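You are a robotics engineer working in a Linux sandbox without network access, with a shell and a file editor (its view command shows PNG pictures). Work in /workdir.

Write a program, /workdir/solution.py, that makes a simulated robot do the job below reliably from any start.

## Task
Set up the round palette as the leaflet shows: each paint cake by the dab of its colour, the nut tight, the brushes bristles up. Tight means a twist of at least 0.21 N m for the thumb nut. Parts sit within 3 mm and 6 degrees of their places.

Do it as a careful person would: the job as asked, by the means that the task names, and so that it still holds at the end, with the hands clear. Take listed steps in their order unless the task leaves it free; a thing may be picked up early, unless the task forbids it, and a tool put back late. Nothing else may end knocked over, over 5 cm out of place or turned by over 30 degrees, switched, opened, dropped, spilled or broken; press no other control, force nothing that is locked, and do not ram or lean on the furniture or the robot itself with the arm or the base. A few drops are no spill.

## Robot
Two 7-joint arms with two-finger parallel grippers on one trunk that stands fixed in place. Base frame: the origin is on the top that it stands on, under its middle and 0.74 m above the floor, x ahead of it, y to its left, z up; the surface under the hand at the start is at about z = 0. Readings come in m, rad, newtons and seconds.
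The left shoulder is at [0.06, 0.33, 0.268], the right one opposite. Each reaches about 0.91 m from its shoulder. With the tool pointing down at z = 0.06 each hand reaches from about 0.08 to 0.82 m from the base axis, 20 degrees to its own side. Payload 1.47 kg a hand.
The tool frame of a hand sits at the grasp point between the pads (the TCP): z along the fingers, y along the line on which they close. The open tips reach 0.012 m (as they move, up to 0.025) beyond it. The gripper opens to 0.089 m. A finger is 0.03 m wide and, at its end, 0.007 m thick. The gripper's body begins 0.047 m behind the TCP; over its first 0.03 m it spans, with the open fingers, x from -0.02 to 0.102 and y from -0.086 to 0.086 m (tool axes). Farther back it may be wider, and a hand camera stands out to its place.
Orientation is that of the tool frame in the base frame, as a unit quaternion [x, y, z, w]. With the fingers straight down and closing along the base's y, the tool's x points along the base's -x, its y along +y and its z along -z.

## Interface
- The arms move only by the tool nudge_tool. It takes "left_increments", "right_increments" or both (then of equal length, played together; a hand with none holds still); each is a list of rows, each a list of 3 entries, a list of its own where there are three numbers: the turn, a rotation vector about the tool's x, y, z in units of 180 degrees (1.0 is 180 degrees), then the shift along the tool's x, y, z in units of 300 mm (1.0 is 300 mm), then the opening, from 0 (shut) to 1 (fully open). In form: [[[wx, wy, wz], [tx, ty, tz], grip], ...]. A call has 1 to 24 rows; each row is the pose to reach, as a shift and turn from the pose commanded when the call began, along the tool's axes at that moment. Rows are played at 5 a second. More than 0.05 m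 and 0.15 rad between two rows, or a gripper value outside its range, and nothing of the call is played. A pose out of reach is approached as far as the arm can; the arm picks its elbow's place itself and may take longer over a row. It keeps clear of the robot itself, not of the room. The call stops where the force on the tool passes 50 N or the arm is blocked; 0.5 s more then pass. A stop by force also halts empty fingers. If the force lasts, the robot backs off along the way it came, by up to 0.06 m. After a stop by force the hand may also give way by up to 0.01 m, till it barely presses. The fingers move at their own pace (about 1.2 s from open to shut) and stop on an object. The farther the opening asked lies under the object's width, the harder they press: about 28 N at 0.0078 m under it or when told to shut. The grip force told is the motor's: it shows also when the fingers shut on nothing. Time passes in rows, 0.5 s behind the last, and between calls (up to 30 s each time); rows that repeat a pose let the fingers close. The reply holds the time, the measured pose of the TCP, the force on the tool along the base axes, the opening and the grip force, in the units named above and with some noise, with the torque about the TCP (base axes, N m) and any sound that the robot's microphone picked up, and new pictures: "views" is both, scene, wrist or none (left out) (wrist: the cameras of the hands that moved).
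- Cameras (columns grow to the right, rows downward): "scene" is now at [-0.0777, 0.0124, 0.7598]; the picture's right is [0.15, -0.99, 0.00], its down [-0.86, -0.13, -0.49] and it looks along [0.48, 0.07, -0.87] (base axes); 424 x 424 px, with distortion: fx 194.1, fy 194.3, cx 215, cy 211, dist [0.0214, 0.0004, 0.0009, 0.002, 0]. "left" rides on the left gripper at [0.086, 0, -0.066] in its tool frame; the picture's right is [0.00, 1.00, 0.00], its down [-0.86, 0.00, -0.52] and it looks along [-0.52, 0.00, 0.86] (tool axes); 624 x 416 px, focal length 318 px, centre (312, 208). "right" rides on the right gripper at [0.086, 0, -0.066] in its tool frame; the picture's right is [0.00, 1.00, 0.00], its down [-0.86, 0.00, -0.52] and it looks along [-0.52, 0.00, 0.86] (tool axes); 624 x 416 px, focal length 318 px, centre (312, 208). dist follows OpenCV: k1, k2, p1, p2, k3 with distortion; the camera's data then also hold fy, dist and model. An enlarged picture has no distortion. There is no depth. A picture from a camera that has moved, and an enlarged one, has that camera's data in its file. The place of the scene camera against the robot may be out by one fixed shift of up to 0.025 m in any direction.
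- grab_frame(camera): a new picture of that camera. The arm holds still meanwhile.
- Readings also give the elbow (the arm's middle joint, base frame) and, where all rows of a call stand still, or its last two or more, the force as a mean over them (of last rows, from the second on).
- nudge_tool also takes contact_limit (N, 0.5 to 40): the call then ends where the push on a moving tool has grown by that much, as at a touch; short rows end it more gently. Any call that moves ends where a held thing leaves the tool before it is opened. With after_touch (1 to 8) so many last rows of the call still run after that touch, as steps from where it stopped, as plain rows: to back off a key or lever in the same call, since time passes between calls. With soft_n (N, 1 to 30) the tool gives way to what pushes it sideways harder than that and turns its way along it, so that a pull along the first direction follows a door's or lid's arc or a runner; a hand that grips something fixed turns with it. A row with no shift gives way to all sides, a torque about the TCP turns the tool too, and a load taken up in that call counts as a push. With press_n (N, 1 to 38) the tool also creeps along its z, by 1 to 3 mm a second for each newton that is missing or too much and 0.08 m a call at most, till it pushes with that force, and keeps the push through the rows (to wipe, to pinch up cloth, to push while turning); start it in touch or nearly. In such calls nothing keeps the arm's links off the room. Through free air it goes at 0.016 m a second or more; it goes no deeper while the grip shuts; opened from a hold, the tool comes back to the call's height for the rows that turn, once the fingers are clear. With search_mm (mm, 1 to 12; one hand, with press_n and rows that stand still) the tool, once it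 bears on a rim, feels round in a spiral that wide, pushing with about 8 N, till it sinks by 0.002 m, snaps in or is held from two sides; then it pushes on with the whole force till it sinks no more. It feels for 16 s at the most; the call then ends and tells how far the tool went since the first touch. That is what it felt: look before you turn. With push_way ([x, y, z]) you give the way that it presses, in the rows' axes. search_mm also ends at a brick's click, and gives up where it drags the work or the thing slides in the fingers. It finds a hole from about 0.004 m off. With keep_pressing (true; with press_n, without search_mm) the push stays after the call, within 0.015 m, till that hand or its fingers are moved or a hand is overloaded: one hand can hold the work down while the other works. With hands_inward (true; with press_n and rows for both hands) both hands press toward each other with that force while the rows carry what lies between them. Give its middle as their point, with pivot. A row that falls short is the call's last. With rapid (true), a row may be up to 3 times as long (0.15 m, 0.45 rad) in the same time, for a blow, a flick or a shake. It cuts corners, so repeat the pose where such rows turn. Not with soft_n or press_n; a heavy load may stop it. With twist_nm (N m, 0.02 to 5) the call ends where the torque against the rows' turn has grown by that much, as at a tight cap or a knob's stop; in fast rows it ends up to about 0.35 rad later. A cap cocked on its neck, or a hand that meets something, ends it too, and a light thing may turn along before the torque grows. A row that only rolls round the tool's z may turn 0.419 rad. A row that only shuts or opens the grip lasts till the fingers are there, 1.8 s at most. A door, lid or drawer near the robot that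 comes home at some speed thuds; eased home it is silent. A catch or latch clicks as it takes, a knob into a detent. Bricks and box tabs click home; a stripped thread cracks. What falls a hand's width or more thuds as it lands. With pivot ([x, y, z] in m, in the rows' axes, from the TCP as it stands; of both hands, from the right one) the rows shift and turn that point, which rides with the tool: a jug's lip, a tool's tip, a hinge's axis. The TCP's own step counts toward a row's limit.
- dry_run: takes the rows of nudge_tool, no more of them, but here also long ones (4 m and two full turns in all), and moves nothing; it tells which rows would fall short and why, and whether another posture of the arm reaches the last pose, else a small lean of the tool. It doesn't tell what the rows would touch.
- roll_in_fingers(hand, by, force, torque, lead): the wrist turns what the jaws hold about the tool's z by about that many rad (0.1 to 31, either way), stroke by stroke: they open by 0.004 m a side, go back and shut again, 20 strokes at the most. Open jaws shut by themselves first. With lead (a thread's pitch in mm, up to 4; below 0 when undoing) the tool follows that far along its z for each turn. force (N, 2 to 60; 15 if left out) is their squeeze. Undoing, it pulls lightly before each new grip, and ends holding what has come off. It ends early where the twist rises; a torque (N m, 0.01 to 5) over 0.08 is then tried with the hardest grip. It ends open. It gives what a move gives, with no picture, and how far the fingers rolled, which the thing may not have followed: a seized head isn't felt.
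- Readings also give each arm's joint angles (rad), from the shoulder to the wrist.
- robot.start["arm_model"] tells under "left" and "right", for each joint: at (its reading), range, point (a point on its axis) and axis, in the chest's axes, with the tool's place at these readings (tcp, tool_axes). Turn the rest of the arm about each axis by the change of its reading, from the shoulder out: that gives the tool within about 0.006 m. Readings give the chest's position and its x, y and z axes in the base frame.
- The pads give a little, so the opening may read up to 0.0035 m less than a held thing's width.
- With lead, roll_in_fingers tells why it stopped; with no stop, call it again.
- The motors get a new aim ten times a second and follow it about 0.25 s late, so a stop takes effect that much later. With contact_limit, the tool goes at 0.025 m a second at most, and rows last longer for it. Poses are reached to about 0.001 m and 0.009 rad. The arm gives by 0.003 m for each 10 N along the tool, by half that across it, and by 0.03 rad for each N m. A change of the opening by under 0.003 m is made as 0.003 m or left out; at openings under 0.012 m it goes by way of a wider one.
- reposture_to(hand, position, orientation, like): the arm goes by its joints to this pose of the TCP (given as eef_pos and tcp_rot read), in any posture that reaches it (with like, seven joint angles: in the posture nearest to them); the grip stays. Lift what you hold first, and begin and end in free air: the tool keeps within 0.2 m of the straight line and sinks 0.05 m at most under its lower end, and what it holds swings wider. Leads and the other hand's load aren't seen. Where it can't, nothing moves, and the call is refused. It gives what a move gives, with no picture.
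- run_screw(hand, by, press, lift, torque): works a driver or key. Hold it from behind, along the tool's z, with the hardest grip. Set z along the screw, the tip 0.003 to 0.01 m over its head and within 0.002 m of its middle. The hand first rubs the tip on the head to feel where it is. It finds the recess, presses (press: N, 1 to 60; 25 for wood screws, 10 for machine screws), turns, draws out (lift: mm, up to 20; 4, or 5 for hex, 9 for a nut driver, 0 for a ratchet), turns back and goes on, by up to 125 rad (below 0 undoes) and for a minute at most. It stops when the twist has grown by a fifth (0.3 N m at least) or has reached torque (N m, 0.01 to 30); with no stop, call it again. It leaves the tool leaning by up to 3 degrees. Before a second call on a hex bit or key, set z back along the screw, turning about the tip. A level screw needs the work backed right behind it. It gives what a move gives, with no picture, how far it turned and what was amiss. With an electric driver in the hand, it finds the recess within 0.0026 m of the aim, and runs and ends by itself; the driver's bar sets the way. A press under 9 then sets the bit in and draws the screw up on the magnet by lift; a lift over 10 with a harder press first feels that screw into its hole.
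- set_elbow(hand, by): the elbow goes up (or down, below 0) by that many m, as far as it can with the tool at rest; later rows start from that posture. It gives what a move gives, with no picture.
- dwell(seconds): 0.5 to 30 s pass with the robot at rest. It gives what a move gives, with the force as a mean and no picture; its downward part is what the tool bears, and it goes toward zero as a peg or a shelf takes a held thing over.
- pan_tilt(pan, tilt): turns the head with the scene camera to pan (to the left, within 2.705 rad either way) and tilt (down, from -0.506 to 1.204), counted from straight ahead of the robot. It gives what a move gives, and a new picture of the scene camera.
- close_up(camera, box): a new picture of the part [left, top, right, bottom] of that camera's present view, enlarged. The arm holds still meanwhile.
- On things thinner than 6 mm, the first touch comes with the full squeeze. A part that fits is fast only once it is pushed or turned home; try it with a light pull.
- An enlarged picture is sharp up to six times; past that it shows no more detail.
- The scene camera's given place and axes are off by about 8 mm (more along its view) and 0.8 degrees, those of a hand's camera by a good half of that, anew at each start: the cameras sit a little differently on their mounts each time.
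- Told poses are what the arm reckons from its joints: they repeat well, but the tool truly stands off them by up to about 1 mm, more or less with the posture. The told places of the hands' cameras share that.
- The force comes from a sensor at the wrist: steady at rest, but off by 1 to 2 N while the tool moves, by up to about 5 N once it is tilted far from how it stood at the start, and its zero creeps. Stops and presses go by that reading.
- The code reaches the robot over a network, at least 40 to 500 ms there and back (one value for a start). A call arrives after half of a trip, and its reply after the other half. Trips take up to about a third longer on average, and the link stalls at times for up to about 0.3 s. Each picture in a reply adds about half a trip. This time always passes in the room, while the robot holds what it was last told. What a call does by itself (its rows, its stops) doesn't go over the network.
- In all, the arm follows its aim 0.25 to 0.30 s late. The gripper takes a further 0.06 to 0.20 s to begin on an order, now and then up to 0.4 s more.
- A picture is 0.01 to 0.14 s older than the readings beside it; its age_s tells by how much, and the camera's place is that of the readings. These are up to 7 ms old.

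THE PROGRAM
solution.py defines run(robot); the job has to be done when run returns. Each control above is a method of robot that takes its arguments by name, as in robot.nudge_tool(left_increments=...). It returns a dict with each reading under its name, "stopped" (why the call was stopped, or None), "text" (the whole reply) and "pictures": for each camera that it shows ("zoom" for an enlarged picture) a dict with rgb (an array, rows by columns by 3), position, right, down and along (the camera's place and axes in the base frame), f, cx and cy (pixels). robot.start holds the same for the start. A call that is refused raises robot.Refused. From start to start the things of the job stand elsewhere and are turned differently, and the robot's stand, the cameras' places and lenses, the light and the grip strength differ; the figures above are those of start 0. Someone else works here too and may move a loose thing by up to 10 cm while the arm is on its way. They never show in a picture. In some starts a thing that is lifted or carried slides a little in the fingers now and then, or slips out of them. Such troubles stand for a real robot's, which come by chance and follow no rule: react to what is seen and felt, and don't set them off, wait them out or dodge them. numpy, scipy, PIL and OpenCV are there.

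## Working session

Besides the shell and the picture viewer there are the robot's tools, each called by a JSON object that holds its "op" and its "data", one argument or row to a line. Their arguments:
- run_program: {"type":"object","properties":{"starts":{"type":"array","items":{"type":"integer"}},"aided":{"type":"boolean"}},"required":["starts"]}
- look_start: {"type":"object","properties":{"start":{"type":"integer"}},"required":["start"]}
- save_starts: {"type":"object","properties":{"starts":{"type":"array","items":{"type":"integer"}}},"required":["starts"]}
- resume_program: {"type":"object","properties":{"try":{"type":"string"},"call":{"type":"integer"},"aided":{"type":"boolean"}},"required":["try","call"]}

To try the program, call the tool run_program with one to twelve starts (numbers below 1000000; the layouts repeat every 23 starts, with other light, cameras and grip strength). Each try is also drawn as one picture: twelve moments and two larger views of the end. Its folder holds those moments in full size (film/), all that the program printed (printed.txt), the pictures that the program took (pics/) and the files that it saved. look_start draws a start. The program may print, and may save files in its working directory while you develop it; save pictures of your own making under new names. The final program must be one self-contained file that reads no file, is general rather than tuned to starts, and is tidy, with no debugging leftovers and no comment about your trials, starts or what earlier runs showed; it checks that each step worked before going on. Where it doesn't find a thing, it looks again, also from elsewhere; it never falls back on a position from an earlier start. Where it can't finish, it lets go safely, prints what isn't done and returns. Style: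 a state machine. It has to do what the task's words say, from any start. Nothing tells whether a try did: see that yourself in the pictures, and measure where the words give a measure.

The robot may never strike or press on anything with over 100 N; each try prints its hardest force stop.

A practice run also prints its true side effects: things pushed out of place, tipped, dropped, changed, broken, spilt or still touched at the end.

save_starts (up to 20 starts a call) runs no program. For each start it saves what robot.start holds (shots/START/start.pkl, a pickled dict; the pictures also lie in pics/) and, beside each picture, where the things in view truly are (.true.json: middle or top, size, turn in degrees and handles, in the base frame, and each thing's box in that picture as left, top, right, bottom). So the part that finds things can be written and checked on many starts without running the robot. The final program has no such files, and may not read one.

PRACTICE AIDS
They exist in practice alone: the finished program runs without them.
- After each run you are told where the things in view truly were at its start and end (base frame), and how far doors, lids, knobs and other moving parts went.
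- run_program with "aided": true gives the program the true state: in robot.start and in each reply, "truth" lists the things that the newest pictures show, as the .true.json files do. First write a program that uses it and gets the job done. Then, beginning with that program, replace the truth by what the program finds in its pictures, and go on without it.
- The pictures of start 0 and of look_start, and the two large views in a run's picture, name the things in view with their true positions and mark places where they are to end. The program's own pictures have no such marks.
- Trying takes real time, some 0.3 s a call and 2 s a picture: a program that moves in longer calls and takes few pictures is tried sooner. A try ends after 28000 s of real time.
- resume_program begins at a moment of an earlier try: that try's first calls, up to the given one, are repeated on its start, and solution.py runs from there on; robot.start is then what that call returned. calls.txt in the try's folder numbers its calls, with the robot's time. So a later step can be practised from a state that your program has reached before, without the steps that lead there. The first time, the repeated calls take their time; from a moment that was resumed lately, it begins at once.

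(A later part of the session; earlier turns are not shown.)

```bash
cd /workdir; cat src/p3_room.py src/p4_view.py
```

```text
# ---------------------------------------------------------------------------------------------
# The room and the ways through it
# ---------------------------------------------------------------------------------------------

HOVER_MARGIN, OWN_MARGIN = 0.03, 0.028      # least gaps at rest: to the room and to the robot
TRAVEL_MARGIN, TRAVEL_FLOOR = 0.05, POST_TOP + 0.003
FUNNEL = 0.06               # the margin's growth with each rad that a way leads from a tight end
LOADED_SWING = 1.2          # the most that a joint turns at one go while the hand is loaded
TUCKED = (-1.15, 0, 2.2, 0, 2.1)        # joints 2 to 6 with the hand drawn up to the shoulder
EASY_REACH = 0.41           # at this distance from its shoulder a hand can lean every way
UNSURVEYED = (Solid(frame((0.4, 0, 0)), (1.2, 1.5), LEAFLET_HEIGHT - 0.01),
              Solid(frame((1.14, 0, 0)), (0.5, 1.5), 1.5))


@dataclass
class Descent:
    """A way down to one of several poses."""
    cost: float
    index: int
    top: np.ndarray         # the pose that it starts from
    posture: np.ndarray


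def waypoints(arm, ends):
    """Postures by which a way between the ends may lead: over or beside the straight way, or tucked."""
    line = np.linspace(*ends, 5)
    tools = arm.forward(line)[0]
    tools[:, :3, 3] = np.linspace(*tools[[0, -1], :3, 3], len(line))
    outward = unit((tools[:, :3, 3] - arm.shoulder) * [1, 1, 0])
    detours = np.concatenate([moved(tools, rise * UP + push * outward)
                              for rise in (0, 0.05, 0.11, 0.2, 0.3) for push in (0, 0.1, -0.1)])
    vias, reached = arm.solve(detours, np.tile(line, (len(detours) // len(line), 1)), 20)
    tucked = np.c_[line[:, 0], np.tile(TUCKED, (len(line), 1)), line[:, 6]]
    return np.vstack([vias[reached], tucked, (tucked + line) / 2])


def shortest_path(nodes, is_open):
    """The indices of the postures on a short open way from the first to the second, or None."""
    steps = nodes[:, None] - nodes
    lengths = 0.8 + np.abs(steps).max(-1) + 0.5 * norm(steps) + 0.3 * norm(steps[..., :6]) ** 2
    checked = set()
    for _ in range(300):
        distances, before = dijkstra(lengths, indices=0, return_predecessors=True)
        if np.isinf(distances[1]):
            break
        path = [1]
        while path[0] != 0:
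            path.insert(0, before[path[0]])
        for leg in zip(path, path[1:]):
            if leg not in checked and not is_open(*nodes[list(leg)]):
                lengths[leg] = np.inf
                break
            checked.add(leg)
        else:
            return path
    return None


class Room:
    """What the arms have to keep clear of, and how they get about."""

    def __init__(self, arms):
        self.arms = arms
        self.fixtures = list(UNSURVEYED)
        self.clutter = []
        self.mat = None         # the mat's outline
        self.dish = None
        self.parts = []
        self.shunned = []

    def other(self, arm):
        return next(other for other in self.arms if other is not arm)

    def place_dish(self, pose):
        self.dish = pose
        for part in self.parts:
            if part.seat is not None:
                part.pose = pose @ part.seat

    def note(self, part, sighting):
        """Takes down where a loose part was seen, or with None that it was missed."""
        part.merit = sighting.merit if sighting else 0.0
        if sighting:
            part.pose = sighting.pose
            if part.kind is BRUSH and not part.upset:
                part.rest = rest_under(part.pose)
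            self.clutter = [solid for solid in self.clutter if solid.distance(part.pose[:3, 3]) > 0]

    def loose(self):
        """The parts that are neither in place nor in a hand."""
        return [part for part in self.parts
                if part.seat is None and all(part is not arm.load for arm in self.arms)]

    def mat_margin(self, point):
        """How far the point lies within the mat's outline."""
        return cv2.pointPolygonTest(self.mat, point[:2].tolist(), True)

    def is_on_mat(self, point, margin=0.0):
        """Whether the point lies over the mat, and beside the dish and the fixtures."""
        return (self.mat_margin(point) > margin
                and norm(point[:2] - self.dish[:2, 3]) > DISH_RADIUS + margin
                and nearest(self.fixtures, point) > margin)

    def free_spots(self, arm, without):
        """A few places on the mat, in the arm's easy reach, that are far from everything."""
        grid = np.meshgrid(np.arange(0.2, 0.56, 0.03), np.arange(-0.1, 0.6, 0.03) * arm.outward, [0])
        points = np.array([point for point in np.stack(grid, -1).reshape(-1, 3) if self.is_on_mat(point, 0.04)])
        gaps = nearest(self.solids(without), points, 0.1)
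        reaches = norm(points[:, :2] - arm.shoulder[:2])
        return points[np.argsort(0.4 * np.abs(reaches - EASY_REACH) - gaps)[:12:4]]

    def uprights(self, without=None):
        """Everything that stands out from the table and from the dish's floor."""
        held = [arm.load for arm in self.arms]
        solids = [solid_of(part.kind, part.pose) for part in self.parts
                  if part.merit and part is not without and part not in held]
        return solids + ([] if self.dish is None else [self.post()]) + self.clutter + self.fixtures

    def look_alikes(self, colour):
        """The known things that may show that colour."""
        parts = [part for part in self.parts if part.merit and
                 (colour_gap(COLOURS[part.colour], colour) < 0.5 or part.kind is BRUSH and colour != "lacquer")]
        return [self.post(), *self.fixtures, *(solid_of(part.kind, part.pose, 0.002) for part in parts)]

    def solids(self, without=None):
        solids = self.uprights(without) + [part.rest for part in self.parts if part.rest]
        return solids if self.dish is None else [*solids, Solid(self.dish, DISH_RADIUS, DISH_FLOOR), *self.wells()]

    def post(self):
        return Solid(self.dish, POST_HALF * 1.4, POST_TOP)

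    def wells(self):
        return [Solid(well, WELL_RADIUS, WELL_RIM) for well in self.dish @ frame(SPOKES * WELL_RING)]

    def clearance(self, balls, without=None):
        """Least gap between each set of balls (..., n, 4) and the table with all on it."""
        gaps = np.minimum(nearest(self.solids(without), balls[..., :3], 0.12), balls[..., 2])
        return (gaps - balls[..., 3]).min(-1)

    def freedom(self, arm, postures, burden, without=None):
        """For each posture: the least gap to the room, and that to the robot itself.

        The robot guards itself as though its fingers were wide open.
        """
        tools, upper, lower = arm.shape(postures)
        hand = carried(tools, np.vstack([burden, finger_balls(FULL_OPENING)]))
        outer = np.concatenate([hand, lower], 1)
        other = self.other(arm)
        guarded = np.vstack([MAST, other.keep_out() if other.load else other.at_rest])
        whole = np.concatenate([outer, upper], 1)
        return (self.clearance(np.concatenate([hand[:, :len(burden)], lower, upper[:, 4:]], 1), without),
                np.minimum.reduce([ball_gap(whole, guarded), ball_gap(outer, arm.column),
                                   ball_gap(outer, upper[:, :4]), ball_gap(hand, upper)]))

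    def shun(self, arm, pose):
        """Notes a tool pose that has led to trouble; the like of it is chosen less readily."""
        self.shunned.append((arm, pose))

    def dislike(self, arm, poses, gap, own_gap):
        """The cost of tool poses: for tight quarters, reaching across, leaning jaws and past trouble."""
        costs = 40 * np.maximum(0.02 - gap, 0) + 60 * np.maximum(0.055 - own_gap, 0)
        costs += 2 * np.maximum(-arm.outward * poses[:, 1, 3], 0) + 3 * np.abs(poses[:, 2, 1])
        for pose in (pose for whose, pose in self.shunned if whose is arm):
            steps = inverse(pose) @ poses
            costs += 3 * np.exp(-(norm(steps[:, :3, 3]) / 0.04) ** 2 - (norm(turn_of(steps)) / 0.4) ** 2)
        return costs

    def stances(self, arm, poses, burden, margin, without=None):
        """The ways to put the tool at the poses: (indices of the poses, postures, costs)."""
        roomy = np.flatnonzero(self.clearance(carried(poses, burden), without) > margin)
        if not len(roomy):
            return roomy, np.zeros((0, 7)), np.zeros(0)
        index, postures = arm.postures_for(poses[roomy])
        if not len(index):
            return index, postures, np.zeros(0)
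        gap, own_gap = self.freedom(arm, postures, burden, without)
        costs = arm.strain(postures) + self.dislike(arm, poses[roomy[index]], gap, own_gap)
        good = (gap > margin) & (own_gap > OWN_MARGIN)
        return roomy[index[good]], postures[good], costs[good]

    def finger_room(self, poses, opening, part):
        """The gap beside the fingers as they come down to the poses; below 0 if they hit."""
        fingers = finger_balls(opening)
        lowest, *higher = (self.clearance(carried(moved(poses, rise * UP), fingers), part)
                           for rise in (0, 0.005, 0.02, 0.04))
        return np.where(lowest > -0.001, np.min(higher, 0), -1)

    def descents(self, arm, poses, rise, opening, part):
        """The ways to bring the hand down to the poses from rise above them, cheapest first."""
        gaps = self.finger_room(poses, opening, part) if len(poses) else np.zeros(0)
        roomy = np.flatnonzero(gaps > 0.002)
        if not len(roomy):
            return []
        body = np.vstack([finger_balls(opening).reshape(2, -1, 4)[:, -3:].reshape(-1, 4), GRIPPER_BODY])
        index, postures, costs = self.stances(arm, poses[roomy], body, 0.003, part)
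        if not len(index):
            return []
        index = roomy[index]
        tops = moved(poses[index], rise * UP)
        postures, reached = arm.solve(tops, postures)
        gap, own_gap = self.freedom(arm, postures, body)
        costs += 0.5 * arm.strain(postures) + self.dislike(arm, tops, gap, own_gap)
        costs += 500 * np.maximum(0.0055 - gaps[index], 0)
        return [Descent(costs[way], index[way], tops[way], postures[way]) for way in np.argsort(costs)
                if reached[way] and gap[way] > 0.003 and own_gap[way] > OWN_MARGIN]

    def route(self, arm, goal):
        """Postures that lead from where the arm stands to goal, clear of everything."""
        burden = arm.burden()

        def lowest(postures):
            return (apply(arm.forward(postures)[0], burden[:, :3])[..., 2] - burden[:, 3]).min(1)

        ends = np.stack([arm.joints, goal])
        gap, own_gap = self.freedom(arm, ends, burden)
        own_margin = min(0.045, own_gap.min() - 0.003)
        floor = min(TRAVEL_FLOOR, lowest(ends).min() - 0.003)

        def is_clear(postures):
            gaps, own_gaps = self.freedom(arm, postures, burden)
            funnels = gap - 0.003 + FUNNEL * np.abs(postures[:, None] - ends).max(-1)
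            margins = funnels.min(1, initial=TRAVEL_MARGIN)
            return (gaps > margins) & (own_gaps > own_margin) & (lowest(postures) > floor)

        def is_open(start, end):
            way = np.linspace(start, end, 3 + int(np.abs(end - start)[:6].sum() / 0.06 + abs(end - start)[6] / 0.2))
            places = arm.forward(way)[0][:, :3, 3]
            stray = norm(places - np.linspace(places[0], places[-1], len(way))).max()
            sag = min(places[0, 2], places[-1, 2]) - places[:, 2].min()
            return stray < 0.15 and sag < 0.035 and is_clear(way).all()

        if is_open(*ends):
            return ends[1:]
        vias = waypoints(arm, ends)
        nodes = np.vstack([ends, vias[is_clear(vias)]])
        path = shortest_path(nodes, is_open)
        if path is None:
            raise NoWay(f"the {arm.side} arm has no clear way")
        return nodes[path[1:]]

    def travel(self, arm, pose, posture):
        """Takes the tool to pose, with the arm in that posture."""
        corners = [arm.joints, *self.route(arm, posture)]
        stride = LOADED_SWING if arm.load else np.inf
        route = np.vstack([np.linspace(start, end, 2 + int(np.abs(end - start).max() / stride))[1:]
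                           for start, end in zip(corners, corners[1:])])
        for via in route[:-1]:
            arm.swing(via)
        arm.swing(posture, pose)

    def travel_by_any(self, arm, ways):
        """Takes the arm to the top of the first of the descents that it can get to."""
        tried = []
        for way in ways:
            if way.index not in tried and len(tried) < 6:
                try:
                    self.travel(arm, way.top, way.posture)
                    return way
                except NoWay:
                    tried.append(way.index)
                    self.shun(arm, way.top)
        raise NoWay(f"the {arm.side} arm cannot get to where it is wanted")

    def travel_to_any(self, arm, poses, costs):
        """Takes the tool to the handiest of the poses."""
        index, postures, strains = self.stances(arm, poses, arm.burden(), HOVER_MARGIN)
        totals = costs[index] + strains + 0.4 * np.abs(postures - arm.joints).max(1, initial=0)
        self.travel_by_any(arm, [Descent(totals[way], index[way], poses[index[way]], postures[way])
                                 for way in np.argsort(totals)])

    def park(self, arm):
        """Takes the arm up and aside, out of the way of the other one."""
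        spot = arm.shoulder * [1, 1, 0] + (0.17, 0.33 * arm.outward, 0.37)
        if norm(arm.pose[:3, 3] - spot) > 0.02:
            self.travel_to_any(arm, moved(yawed(round_trip(6)) @ FINGERS_DOWN, spot), np.zeros(6))
        arm.at_rest = arm.keep_out()

    def make_way_for(self, arm):
        """Parks the other arm, unless that one holds something."""
        if not self.other(arm).load:
            self.park(self.other(arm))

# ---------------------------------------------------------------------------------------------
# Pictures
# ---------------------------------------------------------------------------------------------

LOOKING_DOWN = 0.5435       # pitch of the tool at which its camera looks straight down
MAT_COLOUR = np.array([112.0, 130.0, 152.0])
PLAN_CELL = 0.0015


def shadowed(eye, points, balls):
    """Whether a ball lies between the eye and each of the points."""
    ways = points - eye
    lengths = norm(ways)[..., None]
    offsets = balls[:, :3] - eye
    along = ways @ offsets.T / lengths
    near = np.clip(along, 0, lengths)
    return (norm(offsets) ** 2 - near * (2 * along - near) < balls[:, 3] ** 2).any(-1)


def hidden_by(solids, eye, points):
    """Whether a solid lies between the eye and each of the points."""
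    ways = unit(eye - points)
    reach = norm(eye - points)
    gone = np.full(len(points), 0.002)
    hidden = np.zeros(len(points), bool)
    solids = [solid for solid in solids
              if shadowed(eye, points, np.array([[*solid.pose[:3, 3], solid.reach]])).any()]
    for _ in range(14):
        gap = nearest(solids, points + ways * gone[:, None], 0.1)
        hidden |= (gap < 0.0002) & (gone < reach)
        gone += np.maximum(gap, 0.002)
    return hidden


def tint_of(colours):
    """Log ratios of red and of blue to green; they do not depend on the brightness."""
    logs = np.log(np.maximum(colours, 8))
    return logs[..., ::2] - logs[..., 1:2]


def mat_tint(rgb):
    """The tint of the mat in a picture that shows much of it: the commonest bluish one."""
    colours = cv2.blur(rgb, (5, 5))[::4, ::4].reshape(-1, 3).astype(float)
    tints = tint_of(colours[colours[:, 1] > 80])
    blueness = tints[:, 1] - tints[:, 0]
    tint = np.median(tints[blueness >= np.median(blueness)], 0)
    for _ in range(3):
        gaps = norm(tints - tint)
        tint = np.median(tints[gaps <= max(0.08, gaps.min())], 0)
    return tint


class View:
    """A picture of a hand's camera, balanced so that the mat has its usual colour."""

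    def __init__(self, arm, picture, body):
        axes = np.c_[picture["right"], picture["down"], picture["along"]]
        self.told = frame(picture["position"], Rotation.from_matrix(axes).as_rotvec())
        arm.mount_shifts.append((inverse(arm.pose @ CAMERA_MOUNT) @ self.told)[:3, 3])
        self.arm, self.tool = arm, self.told @ inverse(CAMERA_MOUNT @ frame(np.mean(arm.mount_shifts, 0)))
        fingers = carried(self.tool, finger_balls(arm.opening)) + [0, 0, 0, 0.0015]
        self.blockers = np.vstack([fingers, body])
        self.focal, self.centre = picture["f"], np.array([picture["cx"], picture["cy"]]) - 0.5
        rgb = np.ascontiguousarray(picture["rgb"])
        self.size = np.array(rgb.shape[1::-1])
        if arm.mat_tint is None:
            arm.mat_tint = mat_tint(rgb)
        smooth = cv2.blur(rgb.astype(np.float32), (3, 3))
        mat = (norm(tint_of(smooth) - arm.mat_tint) < 0.08) & (smooth[..., 1] > 60)
        green = np.median(smooth[mat, 1]) if mat.mean() > 0.03 else MAT_COLOUR[1]
        gain = MAT_COLOUR / (green * np.exp(np.insert(arm.mat_tint, 1, 0)))
        self.image = (rgb * gain).astype(np.float32)

    @property
    def pose(self):
        return self.told @ self.arm.camera_error

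    @property
    def eye(self):
        return self.pose[:3, 3]

    @property
    def middle(self):
        """The point of the table in the picture's middle."""
        return self.on_level(self.centre, 0)

    def between_fingers(self):
        """The same view for what lies between the pads, which nothing hides."""
        view = copy(self)
        view.blockers = np.zeros((0, 4))
        return view

    def pixels(self, points):
        pose = self.pose
        local = (points - pose[:3, 3]) @ pose[:3, :3]
        return local[..., :2] / np.maximum(local[..., 2:], 1e-3) * self.focal + self.centre

    def on_level(self, pixels, level):
        """The points at that height which the pixels show."""
        flat = (np.asarray(pixels, float) - self.centre) / self.focal
        rays = np.concatenate([flat, np.ones_like(flat[..., :1])], -1) @ self.pose[:3, :3].T
        return self.eye + rays * (level - self.eye[2]) / np.minimum(rays[..., 2:], -1e-3)

    def scale(self, points):
        """Pixels to the metre at the points."""
        return self.focal / norm(points - self.eye)

    def frames(self, pixels):
        return ((pixels > 3) & (pixels < self.size - 4)).all(-1)

    def shows(self, points, solids=()):
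        """Whether the points lie in the picture, with no solid and none of the robot before them."""
        shown = self.frames(self.pixels(points))
        shown[shown] = ~shadowed(self.eye, points[shown], self.blockers)
        if len(solids) and shown.any():
            shown[shown] = ~hidden_by(solids, self.eye, points[shown])
        return shown

    def sample(self, pixels):
        """The colours at pixels (..., 2)."""
        grid = pixels.reshape(-1, pixels.shape[-2], 2).astype(np.float32)
        colours = cv2.remap(self.image, grid, None, cv2.INTER_LINEAR, borderMode=cv2.BORDER_REPLICATE)
        return colours.reshape(pixels.shape[:-1] + self.image.shape[2:])

    def colours(self, points):
        return self.sample(self.pixels(points))

    def plan(self, centre, reach, level, cell=PLAN_CELL):
        """The picture as a map of the plane at that height: (its points, their colours)."""
        steps = np.arange(-reach, reach, cell)
        points = np.stack(np.meshgrid(centre[0] + steps, centre[1] + steps, [level]), -1)[:, :, 0]
        pose = self.pose
        lens = np.array([[self.focal, 0, self.centre[0]], [0, self.focal, self.centre[1]], [0, 0, 1]])
        warp = lens @ pose[:3, :3].T @ np.c_[[cell, 0, 0], [0, cell, 0], points[0, 0] - pose[:3, 3]]
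        return points, cv2.warpPerspective(self.image, warp, points.shape[:2],
                                           flags=cv2.INTER_LINEAR | cv2.WARP_INVERSE_MAP)
```

```bash
cd /workdir; cat src/p5_fit.py src/p6a_find.py
```

```text
# ---------------------------------------------------------------------------------------------
# Fitting outlines to pictures
#
# An outline is an array (n, 4, 3): for each sample of an edge its point, its tangent and the
# normals of the two faces that meet there.
# ---------------------------------------------------------------------------------------------

EDGE_CONTRAST = 6.0
ON_A_LEVEL = (0.01, 0.01, 0.00005, 0.0005, 0.0005, 0.2)      # slack of a thing that stands flat
UNTURNED = (0.01, 0.01, 0.00005, 0.0005, 0.0005, 0.0005)
ROUGHLY_FLAT = (0.01, 0.01, 0.01, 0.02, 0.02, 0.2)
IN_A_HOLE = (0.01, 0.01, 0.00005, 0.02, 0.02, 0.2)
ANY_WAY = (0.005, 0.005, 0.005, 0.15, 0.15, 0.15)
CAMERA_SLACK = np.array([0.004, 0.004, 0.004, 0.01, 0.01, 0.01])


def edge_samples(points, tangents, face, other_face):
    return np.stack(np.broadcast_arrays(points, unit(tangents), face, other_face), 1)


def oval_edge(half_axes, count, centre, face=None, wall=False):
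    """A round edge: on a face, on a wall, or where the two meet."""
    outward = heading(round_trip(count) + np.pi / count)
    scale = np.append(np.broadcast_to(half_axes, 2), 0)
    return edge_samples(centre + outward * scale, np.cross(UP, outward) * scale,
                        outward if face is None else face, outward if wall else face)


def square_edge(half_side, count, level, face, wall=False):
    outward = np.repeat(heading(round_trip(4)), count, 0)
    along = np.cross(UP, outward)
    shares = np.tile(np.linspace(-1, 1, count + 2)[1:-1], 4)[:, None]
    return edge_samples((outward + along * shares) * half_side + level * UP, along,
                        face, outward if wall else face)


def flank_edges(radius, levels, eye):
    """The two lines where a cylinder's wall turns away from the eye."""
    spread = np.arccos(min(radius / norm(eye[:2]), 1))
    outward = heading(np.arctan2(eye[1], eye[0]) + np.repeat([-spread, spread], len(levels)))
    points = outward * radius + np.outer(np.tile(levels, 2), UP)
    return edge_samples(points, UP, unit(eye - points), unit(eye - points))


def rounded_edges(kind, eye):
    """Where the rounded rims of a cylinder turn away from the eye."""
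    outward = np.tile(heading(round_trip(48)), (2, 1))
    face = np.outer(np.repeat([1, -1], 48), UP)
    cores = outward * (kind.radius - kind.rounding) + face * (kind.height / 2 - kind.rounding)
    sight = unit(eye - cores)
    on_wall, on_face = (np.sum(sight * normal, 1, keepdims=True) for normal in (outward, face))
    points = cores + kind.rounding * unit(np.abs(on_face) * outward + np.abs(on_wall) * face)
    return edge_samples(points, np.cross(UP, outward), sight, sight)[(on_wall * on_face)[:, 0] < 0]


def brush_end(eye):
    """The stretch of the handle's blunt end that stands out against the background."""
    foot = -BRUSH.height / 2 * UP
    near = unit(eye * [1, 1, 0]) * np.sign(eye[2] - foot[2])
    rim = oval_edge(BRUSH_END_RADIUS, 16, foot, unit(eye - foot))
    return rim[rim[:, 0] @ near > 0.5 * BRUSH_END_RADIUS]


def far_mouth(eye):
    """The stretch of the sleeve's far mouth that shows through its bore."""
    near = np.copysign(SLEEVE.height / 2, eye[2])
    mouth = oval_edge(SLEEVE_BORE, 24, -near * UP, unit(eye))
    passing = mouth[:, 0] + (eye - mouth[:, 0]) * 2 * near / (eye[2] + near)
    return mouth[norm(passing[:, :2]) < SLEEVE_BORE - 0.001]


def placed(pose, outline):
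    result = outline @ pose[:3, :3].T
    result[:, 0] += pose[:3, 3]
    return result


def face_outline(kind, side=1):
    """The edges of a part's upper (1) or lower (-1) face."""
    face, level = side * UP, side * kind.height / 2 + (side < 0) * kind.boss
    if kind.square:
        holes = [oval_edge(PLATE_HOLE_RADIUS, 8, hole + level * UP, face) for hole in PLATE_HOLES]
        return np.concatenate([square_edge(kind.radius, 10, level, face, wall=True),
                               square_edge(PLATE_SQUARE_HALF, 2, level, face), *holes])
    radius, count = (NUT_MEAN_RADIUS, 100) if kind is NUT else (kind.radius, 36)
    rim = oval_edge(radius, count, level * UP, face, wall=True)
    return np.concatenate([rim, oval_edge(SLEEVE_BORE, 24, level * UP, face)]) if kind is SLEEVE else rim


def part_outline(kind, eye):
    """All edges of a part that an eye at that place in its frame may see."""
    foot = -kind.height / 2
    if kind is BRUSH:
        bands = [oval_edge(kind.radius, 16, (foot + level) * UP, wall=True)
                 for level in (BRUSH_HANDLE, BRUSH_FERRULE)]
        return np.concatenate([flank_edges(kind.radius, foot + np.linspace(BRUSH_TAPER, BRUSH_HANDLE + 0.008, 24), eye),
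                               brush_end(eye), *bands])
    faces = [rounded_edges(kind, eye)] if kind.rounding else [face_outline(kind, 1), face_outline(kind, -1)]
    if kind.boss and eye[2] < 0.2 * norm(eye):
        faces += [oval_edge(NUT_BOSS_RADIUS, 20, foot * UP, -UP, wall=True), oval_edge(NUT_BORE, 16, foot * UP, -UP)]
    if kind is SLEEVE:
        faces.append(far_mouth(eye))
    if not kind.square and norm(eye[:2]) > 0.25 * abs(eye[2]):
        faces.append(flank_edges(kind.radius, np.arange(foot + kind.boss + 0.003, -foot - 0.002, 0.003), eye))
    return np.concatenate(faces)


def dish_rim(eye=None):
    return oval_edge(DISH_RADIUS - 0.0005, 72, (DISH_FLOOR - 0.001) * UP, UP)


def dish_outline(eye=None):
    dab = oval_edge(DAB_HALF_AXES, 16, np.array([DAB_RING, 0, DAB_LEVEL]), UP)
    return np.concatenate([dish_rim(), *[placed(turn, dab) for turn in yawed(round_trip(len(DAB_ORDER)))]])


@dataclass
class Trace:
    """The edges that one view shows near an outline."""
    view: View
    points: np.ndarray      # the outline's samples that the view can show, in the thing's frame
    pixels: np.ndarray      # the nearest edge to each
    normals: np.ndarray
    sharp: np.ndarray       # whether there is an edge at all
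    share: float            # of the samples that face the camera, those that it can show

    def misfit(self, pose):
        return np.sum((self.view.pixels(apply(pose, self.points)) - self.pixels) * self.normals, 1)


def trace(view, outline_for, pose, reach, solids):
    """Looks across each sample of the outline for the strongest edge within reach (m)."""
    outline = outline_for(apply(inverse(pose), view.eye[None])[0])
    points, tangents, *faces = placed(pose, outline).transpose(1, 0, 2)
    facing = np.max([np.sum(face * unit(view.eye - points), 1) for face in faces], 0) > 0.1
    shown = facing & view.shows(points, solids)
    if not shown.any():
        return None
    points, pixels = points[shown], view.pixels(points[shown])
    along = unit(view.pixels(points + 1e-4 * tangents[shown]) - pixels)
    normals = along[:, ::-1] * [1, -1]
    span = max(reach * view.scale(points).mean(), 2)
    offsets = np.arange(-np.ceil(span) - 1.5, np.ceil(span) + 2, 0.5)
    strips = (pixels[:, None, None] + offsets[:, None, None] * normals[:, None, None]
              + np.array([-1, 0, 1])[:, None] * along[:, None, None])
    profiles = view.sample(strips.reshape(len(points), -1, 2)).reshape(len(points), -1, 3, 3).mean(2)
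    slopes, offsets = norm(profiles[:, 4:] - profiles[:, :-4]) / 2, offsets[2:-2]
    before, here, after = slopes[:, :-2], slopes[:, 1:-1], slopes[:, 2:]
    peaks = np.where((here >= before) & (here >= after), here, 0)
    best = (np.sqrt(peaks) * np.exp(-0.5 * (offsets[1:-1] / span) ** 2)).argmax(1)
    rows = np.arange(len(points)), best
    fine = 0.25 * (after - before)[rows] / np.maximum((2 * here - before - after)[rows], 1e-3)
    found = pixels + (offsets[1:-1][best] + np.clip(fine, -0.25, 0.25))[:, None] * normals
    return Trace(view, outline[shown, 0], found, normals, peaks[rows] > EDGE_CONTRAST,
                 shown.sum() / facing.sum())


@dataclass
class Fit:
    pose: np.ndarray
    support: float      # share of the shown samples that lie on an edge
    shown: float        # share of the outline that the best view shows

    def merit(self, kind):
        return min(self.support + kind.mirror, 1) * self.shown ** 0.3


def fit(views, outline_for, guess, slack, reach, solids=(), axes=np.eye(4), calibrate=False):
    """Moves a pose until its outline lies on the edges in the views.

    slack tells how far the guess may be out, in shift and turn along the given axes. With
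    calibrate, the error of the camera on its mount is fitted too.
    """
    pivot = frame(guess[:3, 3], turn_of(axes))
    arm, slack = views[0].arm, np.array(slack)
    state = np.zeros(6)
    if calibrate:
        state = np.r_[state, np.r_[arm.camera_error[:3, 3], turn_of(arm.camera_error)] / CAMERA_SLACK]

    def pose_at(state):
        if calibrate:
            arm.camera_error = frame(*(state[6:] * CAMERA_SLACK).reshape(2, 3))
        return pivot @ frame(*(state[:6] * slack).reshape(2, 3)) @ inverse(pivot) @ guess

    def residuals(state):
        pose = pose_at(state)
        misfits = np.concatenate([each.misfit(pose)[each.sharp] for each in traces])
        return np.r_[2 * misfits / np.sqrt(1 + (misfits / tolerance) ** 2), state]

    for shrink in (1, 0.5, 0.25, 0):
        traces = [each for view in views if (each := trace(view, outline_for, pose_at(state), reach * shrink, solids))]
        if not traces:
            return Fit(guess, 0.0, 0.0)
        tolerance = 0.8 + 0.5 * reach * shrink * views[0].scale(guess[:3, 3])
        state = least_squares(residuals, state, max_nfev=6).x
    pose = pose_at(state)
    near = [each.sharp & (np.abs(each.misfit(pose)) < 0.9 + 0.0002 * each.view.scale(pose[:3, 3])) for each in traces]
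    return Fit(pose, np.concatenate(near).mean(), max(each.share for each in traces))


def edge_field(colours):
    """Direction of the edges in a map, as cosine and sine of twice their angle."""
    smooth = cv2.GaussianBlur(colours, (0, 0), 0.8)
    across, down = (cv2.Sobel(smooth, -1, *order) / 8 for order in ((1, 0), (0, 1)))
    strength = (across ** 2 + down ** 2).sum(-1) + EDGE_CONTRAST ** 2
    return (across ** 2 - down ** 2).sum(-1) / strength, (2 * across * down).sum(-1) / strength


def matches(view, outline, poses, centre, reach, cell=PLAN_CELL, least=0.45):
    """Where a flat outline, in one of the poses about the origin, shows near centre; best first."""
    level = placed(poses[0], outline)[0, 0, 2]
    margin = norm(apply(poses, outline[:, 0])[..., :2]).max()
    points, colours = view.plan(centre, reach + margin, level, cell)
    field = edge_field(colours)
    half = int(margin / cell) + 2
    scores = []
    for pose in poses:
        samples = placed(pose, outline)
        columns, rows = np.rint(samples[:, 0, :2] / cell).astype(int).T + half
        doubled = 2 * np.arctan2(samples[:, 1, 1], samples[:, 1, 0])
        kernels = np.zeros((2, 2 * half + 1, 2 * half + 1), np.float32)
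        np.add.at(kernels, (slice(None), rows, columns), -np.array([np.cos(doubled), np.sin(doubled)]) / len(outline))
        scores.append(sum(cv2.filter2D(part, -1, kernel) for part, kernel in zip(field, kernels)))
    best, turn = np.max(scores, 0), np.argmax(scores, 0)
    peaks = np.argwhere((best > least) & (best == ndimage.maximum_filter(best, half)))
    peaks = sorted((tuple(peak) for peak in peaks), key=lambda peak: -best[peak])
    return [moved(poses[turn[peak]], points[peak] * [1, 1, 0]) for peak in peaks
            if norm(points[peak][:2] - centre[:2]) < reach and view.shows(points[peak][None])[0]]

# ---------------------------------------------------------------------------------------------
# Finding the kit
# ---------------------------------------------------------------------------------------------

LACQUER_REDNESS = 0.72


def colour_gap(colours, name, shading=0.35):
    """How unlike the named colour these are; light and shade count less than tint."""
    logs = np.log(np.maximum(colours, 0) + 20) - np.log(np.add(COLOURS[name], 20))
    shade = logs.mean(-1, keepdims=True)
    return np.hypot(norm(logs - shade), shading * shade[..., 0])


def looks_of(colour):
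    return colour, *SHEENS.get(colour, ())


def find_dish(view):
    """The dish's pose, with its x axis toward the first dab, if the view shows it."""
    turns = np.radians(np.arange(360))
    slots = np.arange(360)[:, None] + np.arange(len(DAB_ORDER)) * 360 // len(DAB_ORDER)
    sizes = np.array([np.diag([size, size, 1, 1]) for size in (1, 0.97, 1.03, 0.94, 1.06)])
    for match in matches(view, dish_rim(), sizes, view.middle, view.eye[2], 0.003, 0.35)[:4]:
        ring = apply(match, heading(turns) * DAB_RING + DAB_LEVEL * UP)
        colours, shown = view.colours(ring), view.shows(ring)
        likeness = np.array([shown * (colour_gap(colours, "white") - colour_gap(colours, name))
                             for name in DAB_ORDER]).T
        scores = ndimage.uniform_filter1d(likeness[slots % 360, np.arange(len(DAB_ORDER))].mean(1), 9, mode="wrap")
        if scores.max() > 0.1:
            guess = frame(match[:3, 3] + (view.eye - match[:3, 3]) * (1 - 1 / match[0, 0]), turns[scores.argmax()] * UP)
            found = fit([view], dish_outline, guess, ROUGHLY_FLAT, 0.006)
            if found.support > 0.6 and found.shown > 0.35:
                return levelled(found.pose, 0)
    return None


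@dataclass(eq=False)
class Sighting:
    pose: np.ndarray
    colour: str
    merit: float


def outline_of(kind):
    return lambda eye: part_outline(kind, eye)


def resting(kind, level=0.0):
    """The poses, about the origin, in which a part stands upright on that level."""
    turns = np.radians(np.arange(0, 90, 9)) if kind.square else np.zeros(1)
    return moved(yawed(turns), (level + kind.height / 2) * UP)


def lying(level, bearing):
    """The pose, about the origin, of a part that lies with its axis on that level."""
    return moved(yawed(bearing) @ frame(turn=(0, np.pi / 2, 0)), level * UP)


def redness(colours):
    return tint_of(colours)[..., 0]


def shows_ferrule(view, pose, solids):
    """Whether the lacquer of a brush at pose ends where it should, as far as the view tells."""
    spots = apply(pose, np.outer(BRUSH_HANDLE - BRUSH.height / 2 + np.array([0.004, 0.006, 0.008]), UP))
    spots += unit(np.cross(pose[:3, 2], np.cross(view.eye - spots, pose[:3, 2]))) * BRUSH.radius
    return not (view.shows(spots, solids) & (redness(view.colours(spots)) > LACQUER_REDNESS)).all()


def colour_of(view, kind, pose, solids=()):
    """The name of the colour that a part of this kind shows at pose, and how far off it is."""
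    spots, normals = skin_of(kind)
    face_up = abs(pose[2, 2]) > 0.7 and kind is not BRUSH
    chosen = norm(spots[:, :2]) < 0.55 * kind.radius if face_up else normals[:, 2] == 0
    spots, normals = apply(pose, spots[chosen]), unit(normals[chosen]) @ pose[:3, :3].T
    facing = np.sum(normals * unit(view.eye - spots), 1)
    spots = spots[(facing > 0.6 * facing.max()) & view.shows(spots, solids)]
    if len(spots) < 3 or kind is BRUSH and not shows_ferrule(view, pose, solids):
        return None, np.inf
    colour = np.median(view.colours(spots), 0)
    gaps = {name: min(colour_gap(colour, look) for look in looks_of(name))
            for name in (*kind.colours, "mat", *(["white"] if kind is CAKE else []))}
    name = min(gaps, key=gaps.get)
    return (name, gaps[name]) if name in kind.colours else (None, np.inf)


def inspect(view, kind, guess):
    """The part of this kind that the view shows at about that pose, if there is one."""
    found = fit([view], outline_of(kind), guess, ON_A_LEVEL, 0.003)
    colour, gap = colour_of(view, kind, found.pose)
    merit = found.merit(kind) - 0.6 * gap
    return Sighting(found.pose, colour, merit) if merit > 0.6 and found.shown > 0.55 else None


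def streaks(points, mask, least):
    """The patches of a map that are that long at least: (middle, bearing, length, width)."""
    contours = cv2.findContours(mask.astype(np.uint8), cv2.RETR_EXTERNAL, cv2.CHAIN_APPROX_NONE)[0]
    cell = points[0, 1, 0] - points[0, 0, 0]
    for contour in contours:
        middle, sides, angle = cv2.minAreaRect(contour)
        if max(sides) * cell >= least:
            yield (points[0, 0] * [1, 1, 0] + np.append(middle, 0) * cell,
                   np.radians(angle + 90 * (sides[1] > sides[0])), max(sides) * cell, min(sides) * cell)


def brush_guesses(view, centre, reach):
    """Poses in which a brush may lie on a rest: streaks of red with wood beside them."""
    points, colours = view.plan(centre, reach + BRUSH.height, BRUSH_ON_REST)
    red = redness(cv2.blur(colours, (3, 3))) > LACQUER_REDNESS
    for middle, bearing, length, width in streaks(points, red, 0.06):
        for way in (bearing, bearing + np.pi) if width < 0.02 and length < 0.125 else ():
            pose = moved(lying(BRUSH_ON_REST, way),
                         middle + heading(way) * (length / 2 + BRUSH.height / 2 - BRUSH_HANDLE))
            beside = apply(pose, np.array([(0, side, along) for side in (-0.012, 0.012) for along in (-0.01, 0, 0.01)]))
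            wooden = tint_of(view.colours(beside)) @ [1, -1] > 0.2
            if wooden.sum() >= 2 and norm(pose[:2, 3] - centre[:2]) < reach:
                yield pose


def overlap(kind, pose, other):
    """Whether two poses are too near each other to be those of two parts."""
    return solid_of(kind, other).distance(pose[:3, 3]) < (0.016 if kind is BRUSH else kind.radius / 2)


def distinct(kind, found):
    """The surest sighting of each part, the surest first."""
    kept = []
    for sighting in sorted(filter(None, found), key=lambda sighting: -sighting.merit):
        if not any(overlap(kind, sighting.pose, other.pose) for other in kept):
            kept.append(sighting)
    return kept


def sightings(view, kind, centre, reach):
    """The parts of this kind that stand within reach of centre, the surest first."""
    if kind is BRUSH:
        guesses = brush_guesses(view, centre, reach)
    else:
        guesses = matches(view, face_outline(kind), resting(kind), centre, reach)
        guesses = [guess for guess in guesses if colour_of(view, kind, guess)[1] < 0.5]
    return distinct(kind, [inspect(view, kind, guess) for guess in guesses])


def chart_mat(views, centre):
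    """A map of the table: (its points, where it was seen, where the mat lies bare)."""
    seen = bare = False
    for view in views:
        points, colours = view.plan(centre, 0.85, 0, 0.005)
        shown = view.shows(points)
        seen = seen | shown
        bare = bare | shown & (norm(tint_of(colours) - tint_of(MAT_COLOUR)) < 0.08) & (colours[..., 1] > 60)
    patches = ndimage.label(ndimage.binary_opening(bare))[0]
    return points, seen, patches == 1 + np.bincount(patches.ravel())[1:].argmax()


def backdrop(points, bare, dish):
    """Solids for the leaflet behind the dish, the wall and the corners of the table before it."""
    xs, ys = points[0, :, 0], points[:, 0, 1]
    limit = dish[0, 3] + 0.34
    depths = np.where(bare & (xs < limit), xs, dish[0, 3] + DISH_RADIUS).max(1)
    runs = ndimage.label((depths < limit - 0.03) & (np.abs(ys - dish[1, 3]) < 0.4))[0]
    if not runs.any():
        raise Setback("the leaflet is not to be seen")
    along = runs == 1 + np.bincount(runs)[1:].argmax()
    middle = ys[along].mean()
    slope, front = stats.siegelslopes(depths[along], ys[along] - middle)
    foot = moved(yawed(-np.arctan(slope)), (front, middle, 0))
    length = LEAFLET_HEIGHT / np.cos(LEAFLET_LEAN)
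    half_width = max(LEAFLET_WIDTH, np.ptp(ys[along])) / 2 + 0.005
    return [Solid(foot @ frame(turn=(0, LEAFLET_LEAN, 0)) @ frame((0.08, 0, length / 2)), (0.08, half_width), length / 2),
            Solid(frame((front + LEAFLET_DEPTH + 0.5, middle, 0)), (0.5, 2), 1.5),
            *[Solid(frame((front + 0.25, middle + side, 0)), (0.2, 0.52), LEAFLET_HEIGHT) for side in (-1, 1)]]


def clutter(points, seen, bare, known):
    """Solids for whatever else lies on the mat."""
    hull = cv2.convexHull(np.argwhere(bare)[:, ::-1].astype(np.int32))
    table = cv2.fillConvexPoly(np.zeros(bare.shape, np.uint8), hull, 1)
    unexplained = ndimage.binary_erosion(table, iterations=4) & seen & ~bare
    unexplained[unexplained] = nearest(known, points[unexplained] + 0.004 * UP) > 0.008
    unexplained = ndimage.binary_opening(unexplained, np.ones((5, 5)))
    return [Solid(moved(yawed(bearing), middle), (length / 2, width / 2), CLUTTER_HEIGHT)
            for middle, bearing, length, width in streaks(points, unexplained, 0.08)]


def rest_under(brush):
    """The piece of a rest that carries a brush in that pose."""
    middle = brush[:3, 3] + brush[:3, 2] * (np.mean(REST_SPAN) - BRUSH.height / 2)
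    pose = moved(yawed(bearing_of(brush)), middle * [1, 1, 0])
    return Solid(pose, (np.ptp(REST_SPAN) / 2, REST_HALF_WIDTH), REST_TOP)
```

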